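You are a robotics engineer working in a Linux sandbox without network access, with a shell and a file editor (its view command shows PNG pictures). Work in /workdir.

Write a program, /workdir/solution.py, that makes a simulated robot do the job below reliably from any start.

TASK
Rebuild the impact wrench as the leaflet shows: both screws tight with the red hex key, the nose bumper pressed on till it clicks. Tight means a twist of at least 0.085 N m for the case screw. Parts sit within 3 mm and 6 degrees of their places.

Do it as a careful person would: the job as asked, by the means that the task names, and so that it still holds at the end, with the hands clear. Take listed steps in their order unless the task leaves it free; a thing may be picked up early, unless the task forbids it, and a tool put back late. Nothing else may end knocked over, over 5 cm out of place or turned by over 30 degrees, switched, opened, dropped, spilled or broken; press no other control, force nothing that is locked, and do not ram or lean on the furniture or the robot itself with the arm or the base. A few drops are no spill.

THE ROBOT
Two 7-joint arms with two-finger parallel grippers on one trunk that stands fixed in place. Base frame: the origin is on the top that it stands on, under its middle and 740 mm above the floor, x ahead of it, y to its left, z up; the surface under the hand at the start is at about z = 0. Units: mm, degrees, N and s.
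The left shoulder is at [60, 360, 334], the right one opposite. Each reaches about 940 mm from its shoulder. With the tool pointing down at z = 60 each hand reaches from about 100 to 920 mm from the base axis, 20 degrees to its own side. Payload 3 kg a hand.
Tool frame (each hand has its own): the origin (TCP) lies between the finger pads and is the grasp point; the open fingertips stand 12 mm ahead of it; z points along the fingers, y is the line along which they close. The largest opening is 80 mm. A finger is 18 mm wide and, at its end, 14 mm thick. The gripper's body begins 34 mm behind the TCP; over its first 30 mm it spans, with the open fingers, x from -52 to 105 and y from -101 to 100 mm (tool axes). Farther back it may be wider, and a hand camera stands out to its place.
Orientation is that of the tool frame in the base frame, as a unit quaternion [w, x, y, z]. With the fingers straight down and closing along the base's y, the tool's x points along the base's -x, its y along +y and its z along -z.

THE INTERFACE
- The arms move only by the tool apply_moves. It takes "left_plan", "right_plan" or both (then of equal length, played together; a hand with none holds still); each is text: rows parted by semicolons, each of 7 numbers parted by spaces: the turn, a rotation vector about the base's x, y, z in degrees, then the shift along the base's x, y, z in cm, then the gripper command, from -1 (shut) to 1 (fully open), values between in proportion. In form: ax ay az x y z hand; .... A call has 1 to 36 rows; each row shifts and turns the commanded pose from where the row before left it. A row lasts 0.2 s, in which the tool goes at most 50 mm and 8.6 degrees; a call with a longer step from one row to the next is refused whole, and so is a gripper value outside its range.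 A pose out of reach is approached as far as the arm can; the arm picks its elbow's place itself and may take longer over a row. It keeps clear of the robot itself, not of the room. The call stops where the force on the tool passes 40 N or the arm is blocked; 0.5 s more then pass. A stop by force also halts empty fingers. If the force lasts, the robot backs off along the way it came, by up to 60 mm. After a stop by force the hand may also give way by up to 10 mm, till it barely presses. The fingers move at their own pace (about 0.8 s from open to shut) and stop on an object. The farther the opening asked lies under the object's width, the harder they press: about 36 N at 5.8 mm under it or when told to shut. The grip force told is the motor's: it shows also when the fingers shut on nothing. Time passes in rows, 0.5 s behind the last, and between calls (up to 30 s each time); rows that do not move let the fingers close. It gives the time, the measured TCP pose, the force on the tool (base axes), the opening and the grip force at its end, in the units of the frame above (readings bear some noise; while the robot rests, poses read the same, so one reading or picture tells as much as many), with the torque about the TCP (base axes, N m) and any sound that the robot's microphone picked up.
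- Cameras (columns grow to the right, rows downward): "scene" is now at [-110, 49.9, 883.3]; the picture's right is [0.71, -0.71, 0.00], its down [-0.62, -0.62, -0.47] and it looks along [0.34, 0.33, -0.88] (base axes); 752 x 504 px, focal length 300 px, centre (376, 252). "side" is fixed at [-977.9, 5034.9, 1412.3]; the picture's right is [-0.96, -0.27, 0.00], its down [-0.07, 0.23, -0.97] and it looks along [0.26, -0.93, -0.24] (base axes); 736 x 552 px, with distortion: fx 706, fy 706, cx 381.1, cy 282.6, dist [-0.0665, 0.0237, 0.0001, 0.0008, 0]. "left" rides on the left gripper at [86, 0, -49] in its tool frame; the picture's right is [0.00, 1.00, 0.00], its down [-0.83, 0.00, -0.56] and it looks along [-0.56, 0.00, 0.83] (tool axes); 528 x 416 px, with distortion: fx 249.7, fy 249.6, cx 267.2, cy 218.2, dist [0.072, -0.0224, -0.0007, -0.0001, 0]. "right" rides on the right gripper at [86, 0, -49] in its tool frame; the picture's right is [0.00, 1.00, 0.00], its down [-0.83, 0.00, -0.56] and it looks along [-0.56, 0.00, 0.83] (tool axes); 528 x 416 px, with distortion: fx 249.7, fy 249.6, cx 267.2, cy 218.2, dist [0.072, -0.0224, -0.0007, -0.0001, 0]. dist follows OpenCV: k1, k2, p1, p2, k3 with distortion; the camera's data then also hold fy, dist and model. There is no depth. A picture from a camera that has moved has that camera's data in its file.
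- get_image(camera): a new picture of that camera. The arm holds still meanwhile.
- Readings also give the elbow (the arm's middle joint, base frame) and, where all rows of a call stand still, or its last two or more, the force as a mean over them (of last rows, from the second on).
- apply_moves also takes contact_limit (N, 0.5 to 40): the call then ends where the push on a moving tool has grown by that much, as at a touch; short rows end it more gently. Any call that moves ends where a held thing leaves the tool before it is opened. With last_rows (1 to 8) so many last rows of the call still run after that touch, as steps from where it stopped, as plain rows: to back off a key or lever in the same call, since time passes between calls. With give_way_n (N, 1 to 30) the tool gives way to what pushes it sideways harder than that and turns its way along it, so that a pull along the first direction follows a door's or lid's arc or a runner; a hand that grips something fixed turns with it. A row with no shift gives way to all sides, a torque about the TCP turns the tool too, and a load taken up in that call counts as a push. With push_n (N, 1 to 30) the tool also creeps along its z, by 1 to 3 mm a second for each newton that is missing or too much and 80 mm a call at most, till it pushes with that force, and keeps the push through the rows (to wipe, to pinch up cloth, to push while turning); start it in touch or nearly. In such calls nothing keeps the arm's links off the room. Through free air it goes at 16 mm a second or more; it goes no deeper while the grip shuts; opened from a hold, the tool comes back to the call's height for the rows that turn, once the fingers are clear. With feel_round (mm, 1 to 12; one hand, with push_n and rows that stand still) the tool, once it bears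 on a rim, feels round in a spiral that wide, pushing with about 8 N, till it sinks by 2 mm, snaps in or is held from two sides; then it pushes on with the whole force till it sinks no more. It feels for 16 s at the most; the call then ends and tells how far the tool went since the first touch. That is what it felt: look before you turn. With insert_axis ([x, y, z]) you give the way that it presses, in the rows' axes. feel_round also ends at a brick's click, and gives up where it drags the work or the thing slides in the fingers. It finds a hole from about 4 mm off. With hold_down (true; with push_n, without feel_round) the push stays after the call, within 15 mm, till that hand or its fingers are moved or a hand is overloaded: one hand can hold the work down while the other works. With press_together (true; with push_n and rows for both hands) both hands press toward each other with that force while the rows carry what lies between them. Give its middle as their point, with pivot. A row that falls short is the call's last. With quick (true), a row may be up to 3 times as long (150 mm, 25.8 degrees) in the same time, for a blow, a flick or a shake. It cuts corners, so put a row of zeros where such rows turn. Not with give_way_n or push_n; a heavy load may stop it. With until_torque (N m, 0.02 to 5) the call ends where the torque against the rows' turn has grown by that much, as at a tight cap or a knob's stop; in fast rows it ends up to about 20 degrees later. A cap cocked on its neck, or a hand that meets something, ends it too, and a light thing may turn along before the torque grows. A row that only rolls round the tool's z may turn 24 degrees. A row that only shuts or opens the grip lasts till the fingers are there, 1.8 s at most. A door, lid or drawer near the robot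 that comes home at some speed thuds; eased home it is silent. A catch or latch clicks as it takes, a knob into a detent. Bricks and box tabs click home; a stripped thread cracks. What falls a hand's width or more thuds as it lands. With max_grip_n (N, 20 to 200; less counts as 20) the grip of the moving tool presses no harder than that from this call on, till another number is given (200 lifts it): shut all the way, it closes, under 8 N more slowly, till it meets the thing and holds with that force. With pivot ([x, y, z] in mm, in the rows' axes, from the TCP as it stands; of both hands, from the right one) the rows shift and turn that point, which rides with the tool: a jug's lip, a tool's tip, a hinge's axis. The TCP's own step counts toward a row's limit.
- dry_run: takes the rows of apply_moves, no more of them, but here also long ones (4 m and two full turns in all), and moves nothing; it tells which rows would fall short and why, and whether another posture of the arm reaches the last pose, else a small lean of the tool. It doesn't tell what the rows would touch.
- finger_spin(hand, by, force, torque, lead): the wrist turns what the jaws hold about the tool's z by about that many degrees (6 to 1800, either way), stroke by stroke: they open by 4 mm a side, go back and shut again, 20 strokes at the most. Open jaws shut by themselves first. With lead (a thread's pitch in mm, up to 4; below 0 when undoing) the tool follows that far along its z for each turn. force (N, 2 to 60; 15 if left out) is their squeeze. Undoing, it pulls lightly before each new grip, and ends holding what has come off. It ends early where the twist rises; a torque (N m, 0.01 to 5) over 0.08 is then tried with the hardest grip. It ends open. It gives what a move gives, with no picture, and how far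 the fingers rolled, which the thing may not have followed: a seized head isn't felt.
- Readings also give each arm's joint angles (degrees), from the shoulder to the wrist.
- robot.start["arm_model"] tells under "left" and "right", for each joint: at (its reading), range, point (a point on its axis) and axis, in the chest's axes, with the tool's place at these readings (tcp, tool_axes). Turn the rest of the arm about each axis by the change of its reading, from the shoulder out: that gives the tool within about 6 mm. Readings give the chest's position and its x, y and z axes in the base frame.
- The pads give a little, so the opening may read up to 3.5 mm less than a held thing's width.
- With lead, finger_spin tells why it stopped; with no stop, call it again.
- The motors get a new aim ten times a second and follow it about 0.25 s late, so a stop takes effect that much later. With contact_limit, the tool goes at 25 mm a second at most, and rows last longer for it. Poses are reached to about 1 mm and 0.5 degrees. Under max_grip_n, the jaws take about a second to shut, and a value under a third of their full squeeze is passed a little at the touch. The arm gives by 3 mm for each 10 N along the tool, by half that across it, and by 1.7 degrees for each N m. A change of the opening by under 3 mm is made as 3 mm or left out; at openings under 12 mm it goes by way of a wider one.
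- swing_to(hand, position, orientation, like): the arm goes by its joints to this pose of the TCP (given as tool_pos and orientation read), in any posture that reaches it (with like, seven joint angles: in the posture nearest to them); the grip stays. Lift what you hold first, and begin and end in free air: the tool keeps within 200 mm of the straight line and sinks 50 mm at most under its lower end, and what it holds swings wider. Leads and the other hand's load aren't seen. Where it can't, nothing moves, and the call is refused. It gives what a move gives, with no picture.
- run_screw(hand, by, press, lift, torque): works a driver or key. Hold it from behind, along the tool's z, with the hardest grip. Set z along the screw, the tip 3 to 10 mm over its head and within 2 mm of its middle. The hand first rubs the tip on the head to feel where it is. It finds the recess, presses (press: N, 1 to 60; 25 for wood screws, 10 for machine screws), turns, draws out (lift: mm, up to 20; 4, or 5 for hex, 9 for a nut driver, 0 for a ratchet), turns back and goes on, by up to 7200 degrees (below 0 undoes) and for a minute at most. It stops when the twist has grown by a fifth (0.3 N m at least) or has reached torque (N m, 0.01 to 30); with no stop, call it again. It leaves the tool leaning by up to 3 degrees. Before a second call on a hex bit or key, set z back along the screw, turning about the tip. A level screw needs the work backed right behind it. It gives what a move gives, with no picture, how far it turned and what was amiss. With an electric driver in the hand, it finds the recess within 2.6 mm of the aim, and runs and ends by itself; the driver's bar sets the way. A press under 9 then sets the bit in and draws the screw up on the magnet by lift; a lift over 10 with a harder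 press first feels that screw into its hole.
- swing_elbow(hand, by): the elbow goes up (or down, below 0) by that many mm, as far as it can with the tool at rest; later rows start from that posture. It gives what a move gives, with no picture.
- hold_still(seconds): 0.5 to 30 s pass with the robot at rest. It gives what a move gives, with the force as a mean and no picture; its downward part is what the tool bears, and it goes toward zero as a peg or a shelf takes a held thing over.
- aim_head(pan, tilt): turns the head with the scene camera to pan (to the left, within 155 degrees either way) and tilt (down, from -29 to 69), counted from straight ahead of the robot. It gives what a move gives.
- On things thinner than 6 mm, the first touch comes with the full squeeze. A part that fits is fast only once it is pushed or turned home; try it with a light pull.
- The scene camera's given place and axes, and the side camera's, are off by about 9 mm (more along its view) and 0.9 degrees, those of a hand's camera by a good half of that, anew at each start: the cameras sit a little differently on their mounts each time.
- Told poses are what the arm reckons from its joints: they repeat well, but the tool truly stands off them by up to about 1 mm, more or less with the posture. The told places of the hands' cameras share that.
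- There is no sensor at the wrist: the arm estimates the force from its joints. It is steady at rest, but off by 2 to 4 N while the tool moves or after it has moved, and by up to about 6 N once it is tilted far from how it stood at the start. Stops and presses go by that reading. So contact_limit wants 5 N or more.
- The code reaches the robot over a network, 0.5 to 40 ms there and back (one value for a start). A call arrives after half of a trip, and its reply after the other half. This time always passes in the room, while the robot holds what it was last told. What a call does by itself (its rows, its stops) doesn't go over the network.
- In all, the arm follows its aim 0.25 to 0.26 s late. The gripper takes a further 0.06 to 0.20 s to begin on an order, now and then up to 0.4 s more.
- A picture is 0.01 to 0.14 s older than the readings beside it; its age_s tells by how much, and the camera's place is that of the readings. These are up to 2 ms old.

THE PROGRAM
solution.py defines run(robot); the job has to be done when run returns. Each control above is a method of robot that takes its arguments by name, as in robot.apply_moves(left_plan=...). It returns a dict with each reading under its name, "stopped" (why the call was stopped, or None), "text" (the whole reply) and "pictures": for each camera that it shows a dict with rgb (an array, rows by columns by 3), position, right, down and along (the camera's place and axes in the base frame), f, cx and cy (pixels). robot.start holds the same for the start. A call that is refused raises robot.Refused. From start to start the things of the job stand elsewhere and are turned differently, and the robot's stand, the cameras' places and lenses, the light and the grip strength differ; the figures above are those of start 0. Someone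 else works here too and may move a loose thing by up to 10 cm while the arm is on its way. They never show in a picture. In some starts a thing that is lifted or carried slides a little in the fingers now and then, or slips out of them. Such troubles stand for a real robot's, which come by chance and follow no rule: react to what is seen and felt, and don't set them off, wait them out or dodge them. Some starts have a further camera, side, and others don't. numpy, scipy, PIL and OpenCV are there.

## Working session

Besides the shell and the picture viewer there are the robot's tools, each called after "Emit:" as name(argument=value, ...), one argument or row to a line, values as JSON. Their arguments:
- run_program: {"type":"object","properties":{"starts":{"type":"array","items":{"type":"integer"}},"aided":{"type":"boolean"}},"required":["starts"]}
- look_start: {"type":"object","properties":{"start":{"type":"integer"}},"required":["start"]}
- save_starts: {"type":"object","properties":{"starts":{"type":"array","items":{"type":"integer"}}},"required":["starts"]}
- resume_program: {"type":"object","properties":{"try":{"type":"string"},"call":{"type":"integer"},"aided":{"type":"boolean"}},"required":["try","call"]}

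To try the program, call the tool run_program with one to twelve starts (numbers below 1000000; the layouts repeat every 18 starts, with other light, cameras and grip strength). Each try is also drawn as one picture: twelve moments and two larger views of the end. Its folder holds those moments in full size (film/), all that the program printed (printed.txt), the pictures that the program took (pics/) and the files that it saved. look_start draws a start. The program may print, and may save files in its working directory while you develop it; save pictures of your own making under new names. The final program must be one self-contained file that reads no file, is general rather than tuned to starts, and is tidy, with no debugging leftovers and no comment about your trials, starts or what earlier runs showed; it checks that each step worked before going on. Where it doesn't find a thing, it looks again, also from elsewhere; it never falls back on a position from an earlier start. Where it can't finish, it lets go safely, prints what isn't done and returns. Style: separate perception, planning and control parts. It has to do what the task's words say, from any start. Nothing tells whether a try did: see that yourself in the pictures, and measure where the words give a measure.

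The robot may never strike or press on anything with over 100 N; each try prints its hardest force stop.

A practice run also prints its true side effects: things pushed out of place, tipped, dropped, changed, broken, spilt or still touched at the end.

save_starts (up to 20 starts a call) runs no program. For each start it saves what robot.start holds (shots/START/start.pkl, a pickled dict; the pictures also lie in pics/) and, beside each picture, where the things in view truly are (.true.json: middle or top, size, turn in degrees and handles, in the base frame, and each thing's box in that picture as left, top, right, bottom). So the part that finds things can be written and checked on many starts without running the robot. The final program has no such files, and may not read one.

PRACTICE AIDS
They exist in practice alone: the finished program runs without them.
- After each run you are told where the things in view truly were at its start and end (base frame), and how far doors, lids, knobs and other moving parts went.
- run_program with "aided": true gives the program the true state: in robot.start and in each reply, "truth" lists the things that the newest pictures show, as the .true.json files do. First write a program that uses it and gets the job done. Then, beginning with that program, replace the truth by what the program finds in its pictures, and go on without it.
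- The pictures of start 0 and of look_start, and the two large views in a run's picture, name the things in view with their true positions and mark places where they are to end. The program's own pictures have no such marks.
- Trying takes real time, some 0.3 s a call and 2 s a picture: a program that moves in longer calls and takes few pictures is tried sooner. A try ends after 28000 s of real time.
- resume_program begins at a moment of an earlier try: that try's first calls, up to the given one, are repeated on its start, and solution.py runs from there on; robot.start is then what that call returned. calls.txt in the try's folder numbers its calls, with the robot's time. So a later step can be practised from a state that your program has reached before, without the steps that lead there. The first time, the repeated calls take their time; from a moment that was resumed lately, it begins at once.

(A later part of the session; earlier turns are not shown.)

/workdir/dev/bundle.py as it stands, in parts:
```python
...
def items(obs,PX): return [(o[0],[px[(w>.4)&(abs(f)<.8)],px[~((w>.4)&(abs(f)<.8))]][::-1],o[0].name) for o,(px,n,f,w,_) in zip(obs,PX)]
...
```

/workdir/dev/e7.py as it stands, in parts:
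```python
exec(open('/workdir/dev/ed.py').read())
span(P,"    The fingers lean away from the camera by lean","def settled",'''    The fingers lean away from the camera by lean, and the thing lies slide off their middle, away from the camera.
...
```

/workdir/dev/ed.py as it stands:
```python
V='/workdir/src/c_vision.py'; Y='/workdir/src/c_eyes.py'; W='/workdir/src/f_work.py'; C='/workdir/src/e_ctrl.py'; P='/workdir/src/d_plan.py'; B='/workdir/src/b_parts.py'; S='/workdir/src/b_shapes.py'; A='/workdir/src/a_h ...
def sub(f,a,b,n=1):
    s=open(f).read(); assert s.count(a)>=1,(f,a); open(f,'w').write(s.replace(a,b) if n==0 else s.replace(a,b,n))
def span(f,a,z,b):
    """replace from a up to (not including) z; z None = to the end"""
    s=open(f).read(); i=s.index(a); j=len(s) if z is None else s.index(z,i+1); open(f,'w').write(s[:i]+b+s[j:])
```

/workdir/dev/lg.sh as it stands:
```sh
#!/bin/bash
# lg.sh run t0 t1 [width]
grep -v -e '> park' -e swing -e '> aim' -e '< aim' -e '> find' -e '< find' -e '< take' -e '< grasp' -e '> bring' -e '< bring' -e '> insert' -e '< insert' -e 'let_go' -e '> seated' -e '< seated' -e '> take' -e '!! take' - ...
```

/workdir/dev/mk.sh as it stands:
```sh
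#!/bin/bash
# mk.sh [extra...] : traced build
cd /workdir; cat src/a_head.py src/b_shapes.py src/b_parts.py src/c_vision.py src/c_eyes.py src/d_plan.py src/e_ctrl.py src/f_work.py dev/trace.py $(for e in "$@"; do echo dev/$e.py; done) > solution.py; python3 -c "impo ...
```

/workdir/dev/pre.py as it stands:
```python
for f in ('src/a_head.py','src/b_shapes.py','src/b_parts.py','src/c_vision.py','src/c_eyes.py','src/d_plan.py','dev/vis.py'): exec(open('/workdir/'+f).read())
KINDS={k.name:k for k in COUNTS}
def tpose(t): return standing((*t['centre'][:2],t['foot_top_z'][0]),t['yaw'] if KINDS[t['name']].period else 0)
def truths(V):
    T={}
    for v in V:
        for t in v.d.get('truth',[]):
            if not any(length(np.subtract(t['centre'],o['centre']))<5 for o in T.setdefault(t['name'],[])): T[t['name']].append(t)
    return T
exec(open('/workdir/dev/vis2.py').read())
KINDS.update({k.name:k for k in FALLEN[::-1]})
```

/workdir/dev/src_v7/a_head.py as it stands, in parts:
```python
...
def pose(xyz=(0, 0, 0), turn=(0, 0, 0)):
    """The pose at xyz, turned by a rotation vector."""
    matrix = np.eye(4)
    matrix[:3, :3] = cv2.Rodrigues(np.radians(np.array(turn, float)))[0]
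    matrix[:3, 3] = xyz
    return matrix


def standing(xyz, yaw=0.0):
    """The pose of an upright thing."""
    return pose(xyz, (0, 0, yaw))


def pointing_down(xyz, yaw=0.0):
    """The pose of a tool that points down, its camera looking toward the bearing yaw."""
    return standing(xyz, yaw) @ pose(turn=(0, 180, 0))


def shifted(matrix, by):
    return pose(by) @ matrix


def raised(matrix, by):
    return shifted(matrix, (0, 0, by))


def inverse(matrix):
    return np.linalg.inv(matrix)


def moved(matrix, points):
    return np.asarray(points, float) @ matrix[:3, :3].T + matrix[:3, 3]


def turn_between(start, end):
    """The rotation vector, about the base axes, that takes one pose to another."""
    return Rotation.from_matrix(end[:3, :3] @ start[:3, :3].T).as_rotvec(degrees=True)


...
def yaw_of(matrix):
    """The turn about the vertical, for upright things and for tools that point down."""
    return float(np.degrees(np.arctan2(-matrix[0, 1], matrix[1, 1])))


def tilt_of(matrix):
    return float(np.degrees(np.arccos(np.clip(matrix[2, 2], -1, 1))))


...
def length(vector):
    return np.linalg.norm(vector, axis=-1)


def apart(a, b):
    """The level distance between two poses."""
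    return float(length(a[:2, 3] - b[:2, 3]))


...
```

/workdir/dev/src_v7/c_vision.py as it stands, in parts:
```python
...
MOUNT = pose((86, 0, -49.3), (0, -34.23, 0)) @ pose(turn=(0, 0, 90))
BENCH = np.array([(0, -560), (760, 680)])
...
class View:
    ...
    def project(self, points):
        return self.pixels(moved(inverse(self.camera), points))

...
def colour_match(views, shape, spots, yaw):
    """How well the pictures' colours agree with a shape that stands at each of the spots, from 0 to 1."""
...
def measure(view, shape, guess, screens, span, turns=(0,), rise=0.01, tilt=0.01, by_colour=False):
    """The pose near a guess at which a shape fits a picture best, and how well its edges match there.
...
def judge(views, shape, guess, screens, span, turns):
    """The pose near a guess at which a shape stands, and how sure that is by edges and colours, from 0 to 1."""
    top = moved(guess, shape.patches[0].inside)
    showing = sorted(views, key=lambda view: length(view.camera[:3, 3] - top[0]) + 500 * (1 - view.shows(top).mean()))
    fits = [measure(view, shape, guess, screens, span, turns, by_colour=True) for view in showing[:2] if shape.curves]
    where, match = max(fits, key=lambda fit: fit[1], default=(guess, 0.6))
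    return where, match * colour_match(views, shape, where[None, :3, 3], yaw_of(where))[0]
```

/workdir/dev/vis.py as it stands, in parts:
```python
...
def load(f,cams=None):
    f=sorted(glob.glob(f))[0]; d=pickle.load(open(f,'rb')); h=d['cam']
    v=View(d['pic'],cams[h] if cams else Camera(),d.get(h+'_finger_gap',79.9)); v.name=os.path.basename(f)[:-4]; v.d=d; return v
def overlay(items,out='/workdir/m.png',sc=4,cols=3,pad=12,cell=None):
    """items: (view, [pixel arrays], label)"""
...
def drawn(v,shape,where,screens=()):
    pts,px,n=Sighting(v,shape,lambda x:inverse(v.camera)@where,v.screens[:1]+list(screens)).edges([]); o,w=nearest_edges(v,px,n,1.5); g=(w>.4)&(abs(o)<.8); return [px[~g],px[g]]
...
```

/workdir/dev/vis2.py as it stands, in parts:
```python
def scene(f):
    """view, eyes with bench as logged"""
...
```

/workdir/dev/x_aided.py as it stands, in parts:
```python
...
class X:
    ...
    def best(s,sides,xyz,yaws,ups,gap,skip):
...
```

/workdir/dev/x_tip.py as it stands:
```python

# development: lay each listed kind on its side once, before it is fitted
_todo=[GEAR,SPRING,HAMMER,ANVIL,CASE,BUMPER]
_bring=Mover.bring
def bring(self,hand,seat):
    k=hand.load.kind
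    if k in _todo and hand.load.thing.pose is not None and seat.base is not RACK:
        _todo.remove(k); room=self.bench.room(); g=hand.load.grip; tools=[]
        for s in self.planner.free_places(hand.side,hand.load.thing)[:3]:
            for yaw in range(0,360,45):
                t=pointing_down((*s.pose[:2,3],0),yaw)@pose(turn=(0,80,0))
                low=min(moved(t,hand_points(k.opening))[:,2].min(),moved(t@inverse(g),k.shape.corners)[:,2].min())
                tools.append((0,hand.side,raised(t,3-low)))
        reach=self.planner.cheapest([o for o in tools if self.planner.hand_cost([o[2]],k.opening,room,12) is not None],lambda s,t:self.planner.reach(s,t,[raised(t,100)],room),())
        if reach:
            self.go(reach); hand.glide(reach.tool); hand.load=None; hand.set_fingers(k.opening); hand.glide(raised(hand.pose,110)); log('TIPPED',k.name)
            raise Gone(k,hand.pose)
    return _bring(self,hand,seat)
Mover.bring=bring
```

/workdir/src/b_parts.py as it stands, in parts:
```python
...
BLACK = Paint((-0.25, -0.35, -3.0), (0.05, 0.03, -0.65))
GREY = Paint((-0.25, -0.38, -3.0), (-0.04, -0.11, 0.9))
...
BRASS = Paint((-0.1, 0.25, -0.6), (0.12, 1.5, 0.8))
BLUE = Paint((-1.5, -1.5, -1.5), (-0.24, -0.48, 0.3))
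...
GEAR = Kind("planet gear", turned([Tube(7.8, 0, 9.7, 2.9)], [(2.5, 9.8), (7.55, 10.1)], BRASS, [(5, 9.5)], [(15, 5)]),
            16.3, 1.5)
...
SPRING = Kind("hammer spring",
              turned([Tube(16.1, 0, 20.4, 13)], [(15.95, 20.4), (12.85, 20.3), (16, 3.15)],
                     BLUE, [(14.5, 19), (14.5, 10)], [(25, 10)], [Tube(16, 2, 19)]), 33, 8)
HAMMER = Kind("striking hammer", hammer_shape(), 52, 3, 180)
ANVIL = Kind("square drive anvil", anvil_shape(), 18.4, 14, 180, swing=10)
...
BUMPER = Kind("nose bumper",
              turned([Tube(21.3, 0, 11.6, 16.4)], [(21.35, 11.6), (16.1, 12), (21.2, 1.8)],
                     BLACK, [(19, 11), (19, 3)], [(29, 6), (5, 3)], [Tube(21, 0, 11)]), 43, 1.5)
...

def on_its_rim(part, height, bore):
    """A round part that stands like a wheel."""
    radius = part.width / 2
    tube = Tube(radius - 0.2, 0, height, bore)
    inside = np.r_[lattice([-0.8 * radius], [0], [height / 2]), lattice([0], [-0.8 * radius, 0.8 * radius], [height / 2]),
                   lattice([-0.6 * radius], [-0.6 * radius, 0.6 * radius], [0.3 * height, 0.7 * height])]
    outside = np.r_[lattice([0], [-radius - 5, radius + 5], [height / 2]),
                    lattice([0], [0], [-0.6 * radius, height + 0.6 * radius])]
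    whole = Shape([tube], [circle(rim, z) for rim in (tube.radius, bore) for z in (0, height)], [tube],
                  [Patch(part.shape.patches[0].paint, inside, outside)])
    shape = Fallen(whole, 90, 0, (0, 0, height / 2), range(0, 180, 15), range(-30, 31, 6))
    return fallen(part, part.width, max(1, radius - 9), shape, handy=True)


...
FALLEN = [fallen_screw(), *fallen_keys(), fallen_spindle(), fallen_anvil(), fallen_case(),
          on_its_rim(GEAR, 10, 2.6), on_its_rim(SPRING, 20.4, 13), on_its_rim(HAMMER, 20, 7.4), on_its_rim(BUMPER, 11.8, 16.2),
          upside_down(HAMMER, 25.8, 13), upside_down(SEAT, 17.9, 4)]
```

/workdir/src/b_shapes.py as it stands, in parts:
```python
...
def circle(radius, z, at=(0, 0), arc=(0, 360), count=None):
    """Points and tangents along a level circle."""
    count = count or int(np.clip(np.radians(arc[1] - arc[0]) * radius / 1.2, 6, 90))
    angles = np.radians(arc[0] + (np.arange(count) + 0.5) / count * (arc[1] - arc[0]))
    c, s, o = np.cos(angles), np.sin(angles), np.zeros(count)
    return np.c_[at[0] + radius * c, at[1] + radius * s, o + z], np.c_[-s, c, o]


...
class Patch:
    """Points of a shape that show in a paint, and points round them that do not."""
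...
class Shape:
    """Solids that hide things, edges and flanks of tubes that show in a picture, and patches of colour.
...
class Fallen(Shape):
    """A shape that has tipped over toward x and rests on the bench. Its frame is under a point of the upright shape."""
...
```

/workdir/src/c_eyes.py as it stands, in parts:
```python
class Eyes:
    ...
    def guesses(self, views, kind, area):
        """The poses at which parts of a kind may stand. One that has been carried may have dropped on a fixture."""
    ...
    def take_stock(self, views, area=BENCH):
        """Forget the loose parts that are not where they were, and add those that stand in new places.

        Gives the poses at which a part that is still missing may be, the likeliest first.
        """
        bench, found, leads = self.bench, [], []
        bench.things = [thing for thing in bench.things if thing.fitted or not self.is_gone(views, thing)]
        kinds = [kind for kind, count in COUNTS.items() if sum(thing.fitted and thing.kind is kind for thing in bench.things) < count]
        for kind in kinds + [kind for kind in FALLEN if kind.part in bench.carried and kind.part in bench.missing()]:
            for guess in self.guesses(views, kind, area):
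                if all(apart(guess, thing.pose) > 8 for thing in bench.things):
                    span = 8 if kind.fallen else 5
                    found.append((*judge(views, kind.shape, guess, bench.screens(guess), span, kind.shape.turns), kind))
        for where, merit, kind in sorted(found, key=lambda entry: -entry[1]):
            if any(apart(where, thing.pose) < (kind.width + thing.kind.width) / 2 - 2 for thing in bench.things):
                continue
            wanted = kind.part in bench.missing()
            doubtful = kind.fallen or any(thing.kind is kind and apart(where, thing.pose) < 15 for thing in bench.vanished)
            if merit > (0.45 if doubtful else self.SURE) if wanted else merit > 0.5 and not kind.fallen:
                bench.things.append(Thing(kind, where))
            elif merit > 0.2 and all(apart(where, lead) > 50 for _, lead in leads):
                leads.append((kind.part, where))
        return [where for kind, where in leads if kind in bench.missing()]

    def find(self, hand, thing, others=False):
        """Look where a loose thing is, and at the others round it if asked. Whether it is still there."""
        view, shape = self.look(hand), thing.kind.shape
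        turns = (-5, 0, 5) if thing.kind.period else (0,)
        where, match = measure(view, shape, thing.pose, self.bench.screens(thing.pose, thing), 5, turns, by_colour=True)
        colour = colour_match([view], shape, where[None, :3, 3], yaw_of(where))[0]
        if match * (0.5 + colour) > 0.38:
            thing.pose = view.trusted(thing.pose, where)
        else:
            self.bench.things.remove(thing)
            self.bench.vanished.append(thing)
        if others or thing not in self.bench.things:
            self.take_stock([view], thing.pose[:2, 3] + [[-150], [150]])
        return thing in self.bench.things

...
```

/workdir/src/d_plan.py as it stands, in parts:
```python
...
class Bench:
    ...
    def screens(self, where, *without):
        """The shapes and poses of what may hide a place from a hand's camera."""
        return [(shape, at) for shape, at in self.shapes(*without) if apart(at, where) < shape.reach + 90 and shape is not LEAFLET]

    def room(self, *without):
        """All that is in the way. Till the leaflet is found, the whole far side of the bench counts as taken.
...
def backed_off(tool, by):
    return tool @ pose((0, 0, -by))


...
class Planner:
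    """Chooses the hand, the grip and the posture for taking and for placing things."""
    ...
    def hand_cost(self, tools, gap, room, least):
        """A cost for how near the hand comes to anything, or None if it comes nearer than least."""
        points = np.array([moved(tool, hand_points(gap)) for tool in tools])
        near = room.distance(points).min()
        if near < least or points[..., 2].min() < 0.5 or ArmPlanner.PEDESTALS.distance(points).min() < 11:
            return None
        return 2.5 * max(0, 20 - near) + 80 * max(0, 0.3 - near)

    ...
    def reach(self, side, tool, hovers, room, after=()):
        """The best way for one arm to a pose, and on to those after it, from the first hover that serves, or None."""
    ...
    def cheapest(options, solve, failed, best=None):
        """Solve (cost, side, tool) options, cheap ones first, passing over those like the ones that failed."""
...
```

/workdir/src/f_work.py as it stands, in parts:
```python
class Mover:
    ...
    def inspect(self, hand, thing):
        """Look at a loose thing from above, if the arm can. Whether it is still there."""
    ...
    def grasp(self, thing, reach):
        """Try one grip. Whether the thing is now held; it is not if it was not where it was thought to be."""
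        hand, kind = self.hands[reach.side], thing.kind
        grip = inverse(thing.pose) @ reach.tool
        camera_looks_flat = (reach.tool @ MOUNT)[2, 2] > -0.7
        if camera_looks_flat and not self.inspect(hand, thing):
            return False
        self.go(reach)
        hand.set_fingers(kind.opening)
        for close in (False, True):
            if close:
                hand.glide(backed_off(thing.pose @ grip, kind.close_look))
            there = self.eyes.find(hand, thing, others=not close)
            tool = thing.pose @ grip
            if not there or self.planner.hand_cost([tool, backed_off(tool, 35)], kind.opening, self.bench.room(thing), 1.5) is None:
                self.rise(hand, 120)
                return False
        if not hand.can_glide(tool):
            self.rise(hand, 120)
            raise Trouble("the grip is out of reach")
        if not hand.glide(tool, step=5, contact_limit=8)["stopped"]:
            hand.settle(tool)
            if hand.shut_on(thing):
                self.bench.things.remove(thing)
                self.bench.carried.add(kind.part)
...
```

```bash
cd /workdir && cat > /tmp/e4.py <<'EOF'
exec(open('/workdir/dev/ed.py').read())
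sub(Y,"        turns = (-5, 0, 5) if thing.kind.period else (0,)\n","        turns = shape.turns if thing.kind.fallen else (-5, 0, 5) if thing.kind.period else (0,)\n")
sub(W,'''            there = self.eyes.find(hand, thing, others=not close)
            tool = thing.pose @ grip
            if not there or self.planner.hand_cost([tool, backed_off(tool, 35)], kind.opening, self.bench.room(thing), 1.5) is None:
''','''            there = self.eyes.find(hand, thing, others=not close)
            tool = thing.pose @ grip
            cost = self.planner.hand_cost([tool, backed_off(tool, 35)], kind.opening, self.bench.room(thing), 1.5)
            if not there or cost is None or length(turn_between(tool, reach.tool)) > 25:
''')
sub(W,'''        grip = inverse(thing.pose) @ reach.tool
        camera_looks_flat = (reach.tool @ MOUNT)[2, 2] > -0.7
        if camera_looks_flat and not self.inspect(hand, thing):
            return False
''','''        grip = inverse(thing.pose) @ reach.tool
        camera_looks_flat = (reach.tool @ MOUNT)[2, 2] > -0.7
        if camera_looks_flat and not self.inspect(hand, thing):
            return False
''')
EOF
python3 /tmp/e4.py && bash dev/mk.sh x_tip
```

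```text
(no output)
```

Emit:
run_program(
  starts=[92],
  aided=true,
)

```text
start 92: the program ran to its end; ended at 1762 s after 1024 calls; force stops 0; side effects: none; picture: runs/041_start92/film.png
truly, at the start (base frame, mm): planet gear middle [488.0, 207.0, 5.0], turned 170.0 degrees; planet gear middle [204.0, -68.0, 5.0], turned -76.0 degrees; planet gear middle [524.0, 251.0, 5.0], turned -5.0 degrees; ring gear spindle middle [336.0, 144.0, 34.0], turned -145.0 degrees; spring seat middle [157.0, 127.0, 6.0], turned 157.0 degrees; hammer spring middle [102.0, 217.0, 11.0], turned -16.0 degrees; striking hammer middle [296.0, 279.0, 13.0], turned 177.0 degrees; square drive anvil middle [506.0, 84.0, 25.0], turned 147.0 degrees; thrust washer middle [290.0, -125.0, 14.0], turned -90.0 degrees; hammer case middle [379.0, -139.0, 46.0], turned -172.0 degrees; case screw middle [225.0, -185.0, 40.0], turned -90.0 degrees; case screw middle [225.0, -235.0, 40.0], turned -90.0 degrees; nose bumper middle [349.0, -284.0, 6.0], turned -13.0 degrees; leaflet middle [648.0, -86.0, 133.0], turned -91.0 degrees; red hex key middle [225.0, -310.0, 62.0], turned 0.0 degrees
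truly, at the end (base frame, mm): planet gear middle [298.0, 0.0, 75.0], turned 95.0 degrees; planet gear middle [279.0, -12.0, 75.0], turned 165.0 degrees; planet gear middle [278.0, 12.0, 75.0], turned -80.0 degrees; ring gear spindle middle [285.0, 0.0, 104.0], turned 125.0 degrees; spring seat middle [286.0, 0.0, 93.0], turned 81.0 degrees; hammer spring middle [285.0, 0.0, 101.0], turned 171.0 degrees; striking hammer middle [294.0, 210.0, 26.0], turned 90.0 degrees; square drive anvil middle [506.0, 84.0, 25.0], turned 147.0 degrees; thrust washer middle [290.0, -125.0, 14.0], turned -90.0 degrees; hammer case middle [379.0, -139.0, 46.0], turned -172.0 degrees; case screw middle [225.0, -185.0, 40.0], turned -90.0 degrees; case screw middle [225.0, -235.0, 40.0], turned -90.0 degrees; nose bumper middle [349.0, -284.0, 6.0], turned -13.0 degrees
t105 #56 Gone the planet gear does not stay where it is meant to be
t304 #212 Gone the hammer spring does not stay where it is meant to be
t324 #229 Gone the hammer spring does not stay where it is meant to be
t341 #244 Gone the hammer spring does not stay where it is meant to be
t405 #293 Gone the striking hammer does not stay where it is meant to be
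t670 #439 Trouble the striking hammer is not to be seen
t806 #512 Trouble the striking hammer is not to be seen
t961 #590 Gone the fallen striking hammer does not stay where it is meant to be
t1211 #730 Trouble the striking hammer is not to be seen
t1364 #808 Gone the fallen striking hammer does not stay where it is meant to be
t1619 #948 Trouble the striking hammer is not to be seen
t1754 #1021 Trouble the striking hammer is not to be seen
t1754 #1021 Trouble the striking hammer is not to be seen
Stopped because the striking hammer is not to be seen. Not done: fit a striking hammer; fit a square drive anvil; fit a thrust washer; fit a hammer case; fit a case screw; fit a case screw; tighten a case screw; tighten a case screw; put the key back; press the nose bumper on.
```

```bash
cd /workdir && bash dev/lg.sh 041_start92 95 125 130 | grep -v 'WAY\|LEVEL' | head -8; echo ...; bash dev/lg.sh 041_start92 304 342 130 | grep -v 'WAY\|LEVEL' | head -30; echo ...; bash dev/lg.sh 041_start92 404 970 130 | grep -v 'WAY\|LEVEL\|gap [78][09]' | head -24
```

```text
102 #54 l <409.4 390.1 47.8 y0.1 t79.9> F [-0.8 -0.8 -0.3] gap 15.9 
103 #55 l <409.4 390.1 47.7 y0.1 t79.9> F [-0.7 -1 -0.1] gap 32.1 
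105 #56 l <408.9 390.5 158 y0.1 t79.8> F [-1.8 -1.1 -3 ] gap 32.1 
105 TIPPED planet gear
105 !! insert Gone('the planet gear does not stay where it is meant to be')
105 > search <408.9 390.5 158 y0.1 t79.8>
108 #58 l <430.8 428.2 250.8 y60.2 t34.4> F [-0.3 0.1 1 ] gap 79.9 
108 STOCK + gear<416.1 388.9 0 y0 t0> err[-0.9 -1.1 -0.2] yaw0 tilt180
...
306 #214 r <423.1 -449.4 250.6 y-0.1 t34.2> F [-2.6 -0.2 -0.5] gap 79.7 
306 STOCK + spring<406.6 -455 0 y0 t0> err[-1.4 0 -0.8] yaw0 tilt180
306 > fit hammer spring seat<0 0 20 y0 t0>
306 > grasp spring<406.6 -455 0 y0 t0> Reach(right <406.6 -455 20 y-45 t0> hover112 c25 q[-18 -7 3 164 1 24 29.])
312 #217 r <407.2 -455 132.3 y-44.9 t0.2> F [1 0.3 0 ] gap 48.6 
312 M hammer spring m0.79 [0.5 0.2 0 0 0 0 ] err[-0.8 0.2 -0.8] yaw0 tilt180
314 #219 r <407.3 -455.3 59.7 y-45 t0.5> F [-0.1 0.1 -0.1] gap 48.6 
314 M hammer spring m0.61 [0.4 -0.1 0 0 0 0 ] err[-0.4 0.1 -0.8] yaw0 tilt180
316 #222 r <407.1 -454.8 20 y-44.9 t0.3> F [0.4 1.1 1.3] gap 48.6 {cl: 8} 
317 #223 r <407 -454.8 20 y-44.9 t0.3> F [0.3 1 1.5] gap 31.9 
318 #224 r <406.9 -454.7 24.5 y-44.9 t0.1> F [-0.5 0.7 -0.9] gap 31.9 
320 #226 r <405.7 -454.7 140.1 y-44.9 t0.2> F [1.1 0.1 -1.5] gap 31.9 
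323 #228 r <433.9 -254.1 175.1 y37.5 t0.5> F [0.2 -0.5 -1.4] gap 0 heard: thud | : the held thing left the tool
324 #229 r <433.7 -253.7 175.1 y37.5 t0.5> F [0.2 -0.3 -0.1] gap 40.5 
324 !! bring Gone('the hammer spring does not stay where it is meant to be')
324 !! insert Gone('the hammer spring does not stay where it is meant to be')
324 > search <433.7 -253.7 175.1 y37.5 t0.5>
327 #231 r <477.5 -254.1 251 y0 t34.1> F [-2 0.1 -1.1] gap 79.7 
327 STOCK + spring<506.8 -283.9 0 y0 t0> 
327 > fit hammer spring seat<0 0 20 y0 t0>
327 > grasp spring<506.8 -283.9 0 y0 t0> Reach(right <506.8 -283.9 20 y45 t0> hover112 c63 q[1 6 9 147 -2 28 -34.])
332 #234 r <506.8 -283.9 132.7 y45 t0.2> F [0.6 -0.6 0.6] gap 48.6 
332 M hammer spring m0.72 [0.7 -0.1 0 0 0 0 ] 
334 #236 r <508.1 -283.4 59.3 y45 t0.3> F [0.2 0.9 1.1] gap 48.6 
334 M hammer spring m0.58 [0.5 0.2 0 0 0 0 ] 
336 #239 r <507.8 -284 19.3 y44.9 t0.2> F [0.8 1 -0.5] gap 48.6 {cl: 8} 
338 #240 r <507.8 -284 19.3 y44.9 t0.2> F [1.1 0.7 -0.3] gap 31.9 
338 #241 r <507.7 -284 24 y45 t0.2> F [1.2 0.7 -1.6] gap 31.9 
340 #243 r <508.2 -283.8 99.3 y44.9 t0.1> F [-0.2 0.6 -1.2] gap 0 : the held thing left the tool
341 #244 r <507.9 -283.9 99.3 y44.9 t0.1> F [0.1 -0.3 -0.8] gap 40.8 
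...
405 #293 r <290.1 210 156.3 y0 t80> F [-4.5 -0.2 1.8] gap 67.8 
405 TIPPED striking hammer
405 !! insert Gone('the striking hammer does not stay where it is meant to be')
405 > search <290.1 210 156.3 y0 t80>
407 LEADS [<289.1 209.7 0 y0.9 t0>]
410 LEADS [<294.3 209.1 0 y2.4 t0> <546.7 101.1 0 y0 t0>]
452 LEADS [<288.5 211 0 y1.6 t0> <62.8 -429.1 0 y114.3 t0>]
459 LEADS [<294.1 209.1 0 y2.1 t0>]
531 > fit striking hammer seat<0 0 41 y90 t0>
531 M striking hammer m0.00 [0 0 0 0 0 -8.] err[-8.9 -210.4 98.5] yaw-8 tilt90
544 M striking hammer m0.27 [-1.6 -2.6 -0.2 0.6 -1 -0.4] err[-10.7 -213.1 98.3] yaw0 tilt90
549 M striking hammer m0.25 [0.6 1.2 0 -0.3 -0.4 -1.7] err[-8.5 -209.2 98.5] yaw-2 tilt90
549 > search
586 LEADS [<288.4 210.6 0 y1.7 t0>]
594 LEADS [<291.3 212.6 0 y15.6 t0>]
670 > fit striking hammer seat<0 0 41 y90 t0>
670 M striking hammer m0.00 [0 0 0 0 0 -8.] err[-8.9 -210.4 98.5] yaw-8 tilt90
683 M striking hammer m0.28 [-1.8 -2.8 -0.5 0.9 -0.2 -4.3] err[-10.8 -213.4 98 ] yaw-4 tilt90
688 M striking hammer m0.27 [0.9 0.9 0.1 -0.5 0 -5.2] err[-8 -209.4 98.6] yaw-5 tilt90
688 > search
726 LEADS [<288.8 209.4 0 y0.5 t0>]
734 LEADS [<546.5 101.2 0 y0 t0>]
806 > fit striking hammer seat<0 0 41 y90 t0>
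806 M striking hammer m0.00 [0 0 0 0 0 -8.] err[-8.9 -210.4 98.5] yaw-8 tilt90
```

```bash
cd /workdir && cat > /tmp/e5.py <<'EOF'
exec(open('/workdir/dev/ed.py').read())
sub(B,"def on_its_rim(part, height, bore):","def on_its_rim(part, height, bore, paint):")
sub(B,'''    whole = Shape([tube], [circle(rim, z) for rim in (tube.radius, bore) for z in (0, height)], [tube],
                  [Patch(part.shape.patches[0].paint, inside, outside)])
''','''    edges = [circle(rim, z) for rim in (tube.radius, bore) for z in (0, height)]
    whole = Shape([tube], edges, [tube], [Patch(paint, inside, outside)])
''')
sub(B,"on_its_rim(GEAR, 10, 2.6), on_its_rim(SPRING, 20.4, 13), on_its_rim(HAMMER, 20, 7.4), on_its_rim(BUMPER, 11.8, 16.2),\n          upside_down",
 "on_its_rim(GEAR, 10, 2.6, BRASS), on_its_rim(SPRING, 20.4, 13, BLUE), on_its_rim(HAMMER, 20, 7.4, GREY),\n          on_its_rim(BUMPER, 11.8, 16.2, BLACK), upside_down")
EOF
python3 /tmp/e5.py; cat > dev/side.py <<'EOF'
exec(open('/workdir/dev/pre.py').read())
d='/workdir/runs/'+sys.argv[1]+'/'; part=globals()[sys.argv[2]]; at=np.array(sys.argv[3].split(','),float); items=[]
for f in sys.argv[4:]:
    v,E,H=scene(d+f+'*'); views=[v]; E.bench.carried.add(part)
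    E.bench.things=[t for t in E.bench.things if t.kind is not part or t.fitted]; best=None
    for kind in [part]+[k for k in FALLEN if k.part is part]:
        out=[]
        for g in E.guesses(views,kind,BENCH):
            if all(apart(g,t_.pose)>8 for t_ in E.bench.things):
                w,m=judge(views,kind.shape,g,E.bench.screens(g),8,kind.shape.turns); out.append((m,w,colour_match(views,kind.shape,w[None,:3,3],yaw_of(w))[0]))
                if length(w[:2,3]-at)<70 and kind.fallen and (best is None or m>best[0]): best=(m,w,kind)
        print(f,kind.name[:12],' '.join('%.2f/c%.2f(%.0f,%.0f,%.0f)'%(m,c,*w[:2,3],yaw_of(w)) for m,w,c in sorted(out,key=lambda e:-e[0])[:2]))
    if best:
        m,w,kind=best; p=kind.shape.patches[0]; items.append((v,drawn(v,kind.shape,w)+[v.project(moved(w,p.inside)),v.project(moved(w,p.outside))],'%s %.2f'%(v.name[:4],m)))
overlay(items,cols=4,cell=280)
EOF
ls runs/041_start92/*.pkl | sed 's/.*\///' | awk -F_ '$1>292 && $1<335' | tr '\n' ' '; python3 dev/side.py 041_start92 HAMMER 294,210 $(ls runs/041_start92/*.pkl | sed 's/.*\///' | awk -F_ '$1>292 && $1<303{print $1}')
```

```text
0296_search.pkl 0298_search.pkl 0304_search.pkl 0306_search.pkl 0308_search.pkl 0310_search.pkl 0318_search.pkl 0320_search.pkl 0322_search.pkl 0324_search.pkl 0326_search.pkl 0330_search.pkl 0332_search.pkl 0296 striking ham 0.14/c0.56(294,203,-86)
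0296 fallen strik 0.58/c0.99(289,210,1) 0.14/c0.69(370,-97,95)
0296 fallen strik 0.19/c0.65(285,210,-0) 0.13/c0.72(382,-100,0)
0298 striking ham 0.12/c0.41(57,291,79) 0.11/c0.42(299,218,-59)
0298 fallen strik 0.45/c1.00(289,209,1) 0.26/c0.64(512,59,148)
0298 fallen strik 0.22/c0.52(547,101,-0) 0.21/c0.65(369,-114,-0)
```

View /workdir/m.png

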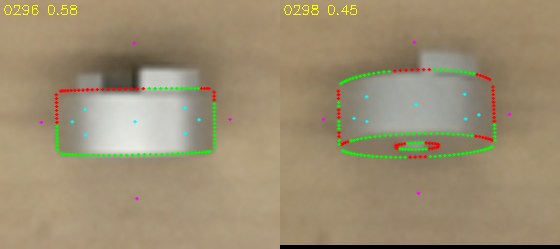

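```bash
cd /workdir && cat > /tmp/e6.py <<'EOF'
exec(open('/workdir/dev/ed.py').read())
sub(Y,"(0.45 if doubtful else self.SURE)","(0.4 if doubtful else self.SURE)")
X='/workdir/dev/x_tip.py'
sub(X,"t=pointing_down((*s.pose[:2,3],0),yaw)@pose(turn=(0,80,0))","t=pointing_down((*s.pose[:2,3],0),yaw)@pose(turn=(0,{GEAR:-28,SPRING:-35,BUMPER:-43}.get(k,80),0))")
sub(X,"raised(t,3-low)","raised(t,1.5-low)")
open(X,'a').write('''
_grips=Planner.grips
def grips(self,thing,room,lean):
    if thing.kind in _todo and thing.kind in (GEAR,SPRING,BUMPER):
        return [o for o in _grips(self,thing,room,True) if abs(180-tilt_of(o[2])-45)<1] or _grips(self,thing,room,lean)
    return _grips(self,thing,room,lean)
Planner.grips=grips
_taking=Planner.taking
Planner.taking=lambda self,thing,seat=None,*a,**k:_taking(self,thing,None if thing.kind in _todo and thing.kind in (GEAR,SPRING,BUMPER) else seat,*a,**k)
''')
EOF
python3 /tmp/e6.py && bash dev/mk.sh x_tip
```

```text
(no output)
```

Emit:
run_program(
  starts=[93],
  aided=true,
)

```text
start 93: the program ran to its end; ended at 101 s after 41 calls; force stops 0; side effects: none; picture: runs/042_start93/film.png
truly, at the start (base frame, mm): planet gear middle [178.0, -97.0, 5.0], turned 59.0 degrees; planet gear middle [249.0, 314.0, 5.0], turned -80.0 degrees; ring gear spindle middle [277.0, 156.0, 34.0], turned -15.0 degrees; spring seat middle [454.0, 249.0, 6.0], turned -81.0 degrees; hammer spring middle [357.0, 87.0, 11.0], turned -61.0 degrees; striking hammer middle [128.0, 69.0, 13.0], turned 69.0 degrees; square drive anvil middle [382.0, 146.0, 25.0], turned -81.0 degrees; thrust washer middle [290.0, -125.0, 14.0], turned -90.0 degrees; hammer case middle [428.0, -174.0, 46.0], turned 30.0 degrees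; case screw middle [225.0, -185.0, 40.0], turned -90.0 degrees; case screw middle [225.0, -235.0, 40.0], turned -90.0 degrees; nose bumper middle [380.0, -303.0, 6.0], turned 151.0 degrees; leaflet middle [639.0, 85.0, 133.0], turned -92.0 degrees
truly, at the end (base frame, mm): planet gear middle [438.0, 303.0, 5.0], turned 36.0 degrees; planet gear middle [178.0, -97.0, 5.0], turned 59.0 degrees; planet gear middle [249.0, 314.0, 5.0], turned -80.0 degrees; ring gear spindle middle [277.0, 156.0, 34.0], turned -15.0 degrees; spring seat middle [454.0, 249.0, 6.0], turned -81.0 degrees; hammer spring middle [357.0, 87.0, 11.0], turned -61.0 degrees; striking hammer middle [128.0, 69.0, 13.0], turned 69.0 degrees; square drive anvil middle [382.0, 146.0, 25.0], turned -81.0 degrees; thrust washer middle [290.0, -125.0, 14.0], turned -90.0 degrees; hammer case middle [428.0, -174.0, 46.0], turned 30.0 degrees; case screw middle [225.0, -185.0, 40.0], turned -90.0 degrees; case screw middle [225.0, -235.0, 40.0], turned -90.0 degrees; nose bumper middle [380.0, -303.0, 6.0], turned 151.0 degrees; red hex key middle [225.0, -310.0, 62.0], turned 0.0 degrees; leaflet middle [639.0, 85.0, 133.0], turned -92.0 degrees
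t68 #39 Trouble there is no room for the hand round the planet gear
t68 #39 Trouble there is no room for the hand round the planet gear
t68 #39 Trouble there is no room for the hand round the planet gear
t68 #39 Trouble there is no room for the hand round the planet gear
t68 #39 Trouble there is no room for the hand round the planet gear
t68 #39 Trouble there is no room for the hand round the planet gear
t68 #39 Trouble there is no room for the hand round the planet gear
t68 #39 Trouble there is no room for the hand round the planet gear
t68 #39 Trouble there is no room for the hand round the planet gear
Stopped because there is no room for the hand round the planet gear. Not done: fit a planet gear; fit a planet gear; fit a planet gear; fit a ring gear spindle; fit a spring seat; fit a hammer spring; fit a striking hammer; fit a square drive anvil; fit a thrust washer; fit a hammer case; fit a case screw; fit a case screw; tighten a case screw; tighten a case screw; put the key back; press the nose bumper on.
```

```bash
cd /workdir && python3 - <<'EOF'
exec(open('/workdir/dev/ed.py').read())
X='/workdir/dev/x_tip.py'
span(X,"_grips=Planner.grips",None,'''_taking=Planner.taking
def taking(self,thing,seat=None,failed=(),without=()):
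    if thing.kind in _todo and thing.kind in (GEAR,SPRING,BUMPER):
        room=self.bench.room(thing)
        r=self.cheapest([o for o in self.grips(thing,room,True) if abs(180-tilt_of(o[2])-45)<1],lambda s,t:self.reach(s,t,[backed_off(t,b) for b in thing.kind.hovers],room,after=[raised(t,20)]),failed)
        if r: return r
    return _taking(self,thing,seat,failed,without)
Planner.taking=taking
''')
sub(X,"    if k in _todo and hand","    if k in _todo and (k not in (GEAR,SPRING,BUMPER) or tilt_of(hand.load.grip)<140) and hand")
EOF
bash dev/mk.sh x_tip
```

```text
(no output)
```

Emit:
run_program(
  starts=[93],
  aided=true,
)

```text
start 93: the program ran to its end; ended at 663 s after 452 calls; force stops 0; side effects: none; picture: runs/043_start93/film.png
truly, at the start (base frame, mm): planet gear middle [178.0, -97.0, 5.0], turned 59.0 degrees; planet gear middle [249.0, 314.0, 5.0], turned -80.0 degrees; ring gear spindle middle [277.0, 156.0, 34.0], turned -15.0 degrees; spring seat middle [454.0, 249.0, 6.0], turned -81.0 degrees; hammer spring middle [357.0, 87.0, 11.0], turned -61.0 degrees; striking hammer middle [128.0, 69.0, 13.0], turned 69.0 degrees; square drive anvil middle [382.0, 146.0, 25.0], turned -81.0 degrees; thrust washer middle [290.0, -125.0, 14.0], turned -90.0 degrees; hammer case middle [428.0, -174.0, 46.0], turned 30.0 degrees; case screw middle [225.0, -185.0, 40.0], turned -90.0 degrees; case screw middle [225.0, -235.0, 40.0], turned -90.0 degrees; nose bumper middle [380.0, -303.0, 6.0], turned 151.0 degrees; leaflet middle [639.0, 85.0, 133.0], turned -92.0 degrees
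truly, at the end (base frame, mm): planet gear middle [299.0, 0.0, 75.0], turned -31.0 degrees; planet gear middle [278.0, -12.0, 75.0], turned -157.0 degrees; ring gear spindle middle [285.0, 0.0, 104.0], turned -45.0 degrees; spring seat middle [285.0, 0.0, 92.0], turned 39.0 degrees; hammer spring middle [285.0, 0.0, 100.0], turned -106.0 degrees; striking hammer middle [285.0, 0.0, 125.0], turned -89.0 degrees; square drive anvil middle [385.0, 196.0, 10.0], turned 138.0 degrees; thrust washer middle [290.0, -125.0, 14.0], turned -90.0 degrees; hammer case middle [428.0, -174.0, 46.0], turned 30.0 degrees; case screw middle [225.0, -185.0, 40.0], turned -90.0 degrees; case screw middle [225.0, -235.0, 40.0], turned -90.0 degrees; nose bumper middle [380.0, -303.0, 6.0], turned 151.0 degrees; leaflet middle [639.0, 85.0, 133.0], turned -92.0 degrees
t132 #84 Gone the planet gear does not stay where it is meant to be
t202 #139 Gone the fallen planet gear does not stay where it is meant to be
t372 #271 Gone the striking hammer does not stay where it is meant to be
t406 #295 Gone the fallen striking hammer does not stay where it is meant to be
t510 #336 Gone the striking hammer does not stay where it is meant to be
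t567 #385 Gone the square drive anvil does not stay where it is meant to be
t583 #395 Gone the fallen square drive anvil does not stay where it is meant to be
t600 #407 Gone the fallen square drive anvil does not stay where it is meant to be
t617 #419 Gone the fallen square drive anvil does not stay where it is meant to be
t634 #431 Gone the fallen square drive anvil does not stay where it is meant to be
t656 #445 Gone the fallen square drive anvil does not stay where it is meant to be
t661 #450 Trouble there is no room for the hand round the fallen square drive anvil
t661 #450 Trouble there is no room for the hand round the fallen square drive anvil
t661 #450 Trouble there is no room for the hand round the fallen square drive anvil
Stopped because there is no room for the hand round the fallen square drive anvil. Not done: fit a square drive anvil; fit a thrust washer; fit a hammer case; fit a case screw; fit a case screw; tighten a case screw; tighten a case screw; put the key back; press the nose bumper on.
```

```bash
cd /workdir && F='WAY\|LEVEL\|gap [78][09]'; bash dev/lg.sh 043_start93 132 210 140 | grep -v "$F" | head -22; echo ...;  bash dev/lg.sh 043_start93 372 412 140 | grep -v "$F" | tail -9; echo ...; bash dev/lg.sh 043_start93 567 601 150 | grep -v "$F" | head -26; echo ...;  bash dev/lg.sh 043_start93 634 662 150 | grep -v "$F" | head -18
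```

```text
132 #86 l <439.7 450.4 142.6 y-179.9 t28> F [-1.5 1.9 1.3] gap 32 
132 > search <439.5 450 129.2 y-179.9 t28>
138 STOCK + gear<432 452.2 0 y2.2 t0> 
138 > fit planet gear seat<-6.7 11.7 0 y0 t0>
138 > grasp gear<437.4 305.1 0 y0 t0> Reach(left <437.4 305.1 13.5 y-45 t0> hover118 c32 q[6 -4 2 160 0 24 -37.])
145 #91 l <437.5 304.9 132.2 y-45 t0> F [-0.8 1.6 1.9] gap 32.2 
145 M planet gear m0.68 [0.4 -1.8 0 0 0 0 ] err[-0.2 0.3 -0.2] yaw0 tilt0
148 #93 l <437.8 303.2 53 y-45 t0.1> F [2.1 -0.1 0 ] gap 32.2 
148 M planet gear m0.62 [0.8 -0.9 0 0 0 0 ] err[0.6 -0.6 -0.2] yaw0 tilt0
150 #96 l <439.2 302.5 12.6 y-45 t0> F [-0.6 0 0.6] gap 32.2 {cl: 8} 
151 #97 l <437.9 302.7 13.8 y-45 t0> F [0 0.5 -1.4] gap 32.2 
152 #98 l <437.9 302.7 13.7 y-45 t0> F [0 0.5 -1.4] gap 16.4 
153 #99 l <437.5 302.9 18.8 y-45 t0> F [-0.3 -0.1 0.5] gap 16.4 
154 #101 l <437.4 302.6 133.8 y-45 t0> F [-2.2 0.6 1.5] gap 16.4 
157 #103 l <277.6 12.6 117.8 y-59.3 t0.1> F [0.1 0.7 1.9] gap 16.4 
159 grip m0.55 [0 0 0.4 0 0 0 ] err[0.1 -0.3 0 ] yaw0 tilt0
159 M fixture m0.78 [0.1 -0.1 0.3 0 0 -0.5] <285.1 0.6 70.3 y-0.2 t0>
160 #108 l <277.6 12.8 101.2 y-59.7 t0.1> F [-0.1 -0.3 0.8] gap 16.4 
160 grip m0.58 [0 -0.1 0.4 0 0 0 ] err[0.1 0.3 -0.3] yaw0 tilt0
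160 M fixture m0.75 [0.1 -0.2 0.5 0 0 -0.7] <285.1 0.5 70.5 y-0.5 t0>
161 #110 l <277.8 12.8 98.9 y-60.3 t0.1> F [-0.6 -0.9 0 ] gap 16.4 
161 MISS gear l 0.30 tool 0.26 0.16 grip -0.20 -0.20 tilt 0
...
402 #291 r <500.3 -421 27.6 y-44.9 t59.9> F [-1.9 -0.8 0.3] gap 51.7 {cl: 8} 
402 < stand_up <480.2 -401 0 y0 t0>
403 #292 r <500.3 -421 27.6 y-44.9 t59.9> F [-1.7 -1.2 2.2] gap 59.6 
404 #293 r <500.1 -420.7 42.4 y-44.9 t59.9> F [-1.2 -1.6 2.8] gap 59.6 
406 #295 r <500.1 -421.2 137.3 y-45 t59.7> F [-0.6 -1.7 2.5] gap 59.6 
406 > search <480.2 -401 0 y0 t0>
409 STOCK + hammer<499.8 -420 0 y0 t0> 
409 > fit striking hammer seat<0 0 41 y90 t0>
409 > grasp hammer<499.8 -420 0 y0 t0> Reach(right <499.8 -420 25 y-30 t0> hover107 c28 q[-14 4 6 148 -1 27 23.])
...
569 STOCK + anvil<382.8 196.1 0 y34.8 t0> 
569 > fit square drive anvil seat<0 0 20 y0 t0>
569 > grasp anvil<382.8 196.1 0 y34.8 t0> Reach(left <385.7 198.1 14.1 y-145.2 t8> hover119 c55 q[31 -4 -8 158 12 31 -133.])
579 #390 l <399.4 207.8 131.9 y-145 t8> F [-2.2 1.4 -0.8] gap 34.4 
579 M fixture m0.39 [4.2 1.7 0 0 0 0.9] <387 197.8 0 y35.8 t0>
580 #392 l <394 203.1 54 y-144.6 t8> F [-0.8 -0.7 1.1] gap 34.4 
580 M fixture m0.34 [-3.5 -2.3 0 0 0 0 ] <383.5 195.6 0 y35.8 t0>
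583 #395 l <393.5 202.7 132.3 y-144.6 t7.8> F [-2.2 -1.1 1.5] gap 34.4 
583 #397 l <393.6 203 142.1 y-144.6 t7.9> F [-2.8 -0.9 0 ] gap 34.4 
583 > search <387 197.8 0 y35.8 t0>
588 STOCK + anvil<385.1 197.3 0 y34.2 t0> 
588 > fit square drive anvil seat<0 0 20 y0 t0>
588 > grasp anvil<385.1 197.3 0 y34.2 t0> Reach(left <388 199.3 14.1 y-145.8 t8> hover119 c53 q[38 -4 -15 158 11 31 -133.])
595 #402 l <402.2 208.5 131.9 y-145.7 t8> F [-3.3 -1 -0.5] gap 34.2 
595 M fixture m0.41 [0.2 -1.7 0 0 0 -2.3] <385.2 195.6 0 y31.9 t0>
597 #404 l <392.1 201 54 y-147.9 t7.9> F [-3.7 -1.1 0.6] gap 34.2 
597 M fixture m0.36 [-0.9 -0.6 0 0 0 1 ] <384.3 195 0 y32.9 t0>
599 #407 l <392.3 200.8 132.1 y-147.8 t7.8> F [-2 -0.4 -0.1] gap 34.2 
600 #409 l <392.3 201.1 141.7 y-147.9 t7.9> F [-2.4 -0.1 1.2] gap 34.2 
600 > search <385.2 195.6 0 y31.9 t0>
...
634 #433 l <391.2 201.7 142.5 y-144 t8.2> F [-2 -0.3 -0.7] gap 34.6 
634 > search <384 196 0 y35.9 t0>
639 LEADS [<383.1 196.9 0 y93.2 t0>]
642 STOCK + anvil<383.1 196.5 0 y32.9 t0> 
642 > fit square drive anvil seat<0 0 20 y0 t0>
642 > grasp anvil<383.1 196.5 0 y32.9 t0> Reach(left <386.1 198.4 14.1 y-147.1 t8> hover119 c54 q[17 -4 7 158 14 31 -136.])
651 #440 l <399.8 207.3 131.9 y-146.9 t8.2> F [-2.9 -0.2 1.1] gap 34.7 
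651 M fixture m0.37 [5.1 1 0 0 0 -0.4] <388.2 197.4 0 y32.5 t0>
653 #442 l <395.8 202.6 54.5 y-147.4 t7.7> F [-2.9 -1.7 0.3] gap 34.7 
653 M fixture m0.35 [-4.5 -2.9 0 0 0 0.6] <383.7 194.6 0 y33.1 t0>
655 #445 l <395.7 202.7 132.4 y-147.4 t7.5> F [-3.5 -1.1 -1.5] gap 34.7 
656 #447 l <395.7 203.1 142.3 y-147.4 t7.5> F [-3.2 1.3 0.3] gap 34.7 
656 > search <388.2 197.4 0 y32.5 t0>
660 STOCK + anvil<250.6 -22.7 12 y-137.1 t0> 
660 > fit square drive anvil seat<0 0 20 y0 t0>
660 > make_room anvil<250.6 -22.7 12 y-137.1 t0> seat<285.1 -0.5 131 y-90 t0> []
660 !! make_room Trouble('there is no room for the hand round the fallen square drive anvil')
660 > fit square drive anvil seat<0 0 20 y0 t0>
```

```bash
cd /workdir && L=$(ls runs/043_start93/*.pkl | sed 's/.*\///' | awk -F_ '$1>385 && $1<404{print $1}'); python3 dev/side.py 043_start93 ANVIL 385,196 $L; python3 -c "
import pickle,glob
d=pickle.load(open(glob.glob('/workdir/runs/043_start93/0391*')[0],'rb')); print([t for t in d['truth'] if 'anvil' in t['name']])"
```

```text
0388 square drive 0.27/c0.86(371,188,44) 0.27/c0.83(382,184,159)
0388 fallen squar 0.66/c0.98(383,196,35) 0.02/c0.62(311,-24,16)
0391 square drive 0.44/c0.99(188,-460,-2) 0.42/c1.00(216,-385,-1)
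0391 fallen squar 0.54/c0.70(194,-427,47) 0.47/c0.59(210,-383,46)
0393 square drive 0.00/c0.70(324,-187,158) 0.00/c0.78(333,-157,158)
0393 fallen squar 0.13/c0.57(352,197,155)
0400 square drive 0.27/c0.78(375,188,24) 0.26/c0.70(384,197,90)
0400 fallen squar 0.66/c0.96(385,197,34) 0.29/c0.49(246,-23,-131)
0403 square drive 0.32/c0.95(286,-110,53) 0.27/c0.67(256,-166,16)
0403 fallen squar 0.61/c0.74(216,-368,46) 0.33/c0.50(198,-414,46)
[{'name': 'square drive anvil', 'centre': [385.0, 196.0, 10.0], 'size': [22.0, 47.0, 49.0], 'yaw': 138.0, 'tilt': 94, 'foot_top_z': [-8.0, 28.0]}]
```

View /workdir/m.png

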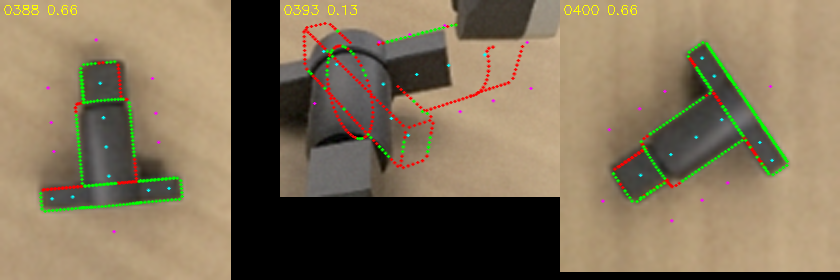

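```bash
cd /workdir && cat > dev/side3.py <<'EOF'
exec(open('/workdir/dev/pre.py').read())
K=[k for k in FALLEN if k.part is ANVIL][0]; P0=K.shape.whole.patches
def mk(edges,roll=0,flanks=ANVIL.shape.flanks): return Fallen(Shape(ANVIL.shape.solids,edges,flanks,P0),93.6,roll,(0,0,24),turns=range(-8,9,4))
full_e=K.shape.whole.curves
rnd=[circle(11,0.2),circle(11,7.3),circle(9.25,35.3)]
M={'full':K.shape,'r+13':mk(full_e,13),'r-13':mk(full_e,-13),'round':mk(rnd)}
items=[]
fs=[(f,standing((384.6,196,0),34.5)) for f in sorted(glob.glob('/workdir/runs/043_start93/*find_anvil*')) if int(os.path.basename(f)[:4])>385][:6]+[(f,standing((384,186,0),85)) for f in glob.glob('/workdir/runs/040_start75/0[23][90][86]_find*')]
for f,g in fs:
    v,E,H=scene(f); o=[]
    for n,s in M.items():
        w,m=measure(v,s,shifted(g,(1.5,-1,0)),[],5,s.turns,by_colour=True); c=colour_match([v],s,w[None,:3,3],yaw_of(w))[0]; d=(inverse(g)@w)[:2,3]
        o.append('%s m%.2f c%.2f (%.1f %.1f %.0f)'%(n,m,c,*d,yaw_of(w)-yaw_of(g)))
        if len(items)<4 and v.name[:4]=='0393': p=s.patches[0]; items.append((v,drawn(v,s,w)+[v.project(moved(w,p.inside)),v.project(moved(w,p.outside))],n))
    print(v.name[:4],' | '.join(o))
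overlay(items,cols=4,cell=280)
EOF
python3 dev/side3.py
```

```text
0391 full m0.39 c0.90 (3.0 0.1 1) | r+13 m0.72 c0.85 (-0.1 -0.1 -0) | r-13 m0.37 c0.83 (7.2 -0.2 -1) | round m0.64 c0.76 (-0.2 -0.2 -0)
0393 full m0.38 c0.42 (-1.2 -0.2 -0) | r+13 m0.67 c0.51 (-1.3 -0.1 -0) | r-13 m0.36 c0.28 (-0.9 -0.1 -0) | round m0.39 c0.62 (1.4 -0.5 -0)
0403 full m0.42 c0.75 (0.2 -0.7 -2) | r+13 m0.73 c0.83 (-0.0 -0.0 -0) | r-13 m0.40 c0.80 (7.1 -0.2 -1) | round m0.66 c0.74 (-0.1 -0.1 -1)
0405 full m0.35 c0.41 (-0.7 -0.0 0) | r+13 m0.65 c0.45 (-1.0 -0.1 -0) | r-13 m0.33 c0.03 (-0.2 -0.1 -1) | round m0.47 c0.44 (-0.2 -0.2 2)
0415 full m0.37 c0.78 (3.2 -0.0 1) | r+13 m0.74 c0.84 (-0.3 -0.1 -0) | r-13 m0.42 c0.78 (6.9 -0.3 -1) | round m0.65 c0.75 (-0.4 -0.2 -0)
0417 full m0.29 c0.48 (6.4 -0.1 1) | r+13 m0.65 c0.49 (-1.4 0.0 -0) | r-13 m0.28 c0.44 (6.8 0.1 1) | round m0.44 c0.43 (-0.3 -0.2 1)
0298 full m0.64 c0.94 (-0.2 -0.2 0) | r+13 m0.44 c0.93 (0.1 -1.9 -6) | r-13 m0.46 c0.96 (0.1 0.3 4) | round m0.43 c0.72 (-0.5 -4.2 4)
0306 full m0.65 c0.95 (-0.2 -0.3 -0) | r+13 m0.47 c0.89 (-0.0 -0.3 -6) | r-13 m0.48 c0.94 (-0.5 -0.0 2) | round m0.62 c0.91 (-0.4 -0.3 -2)
```

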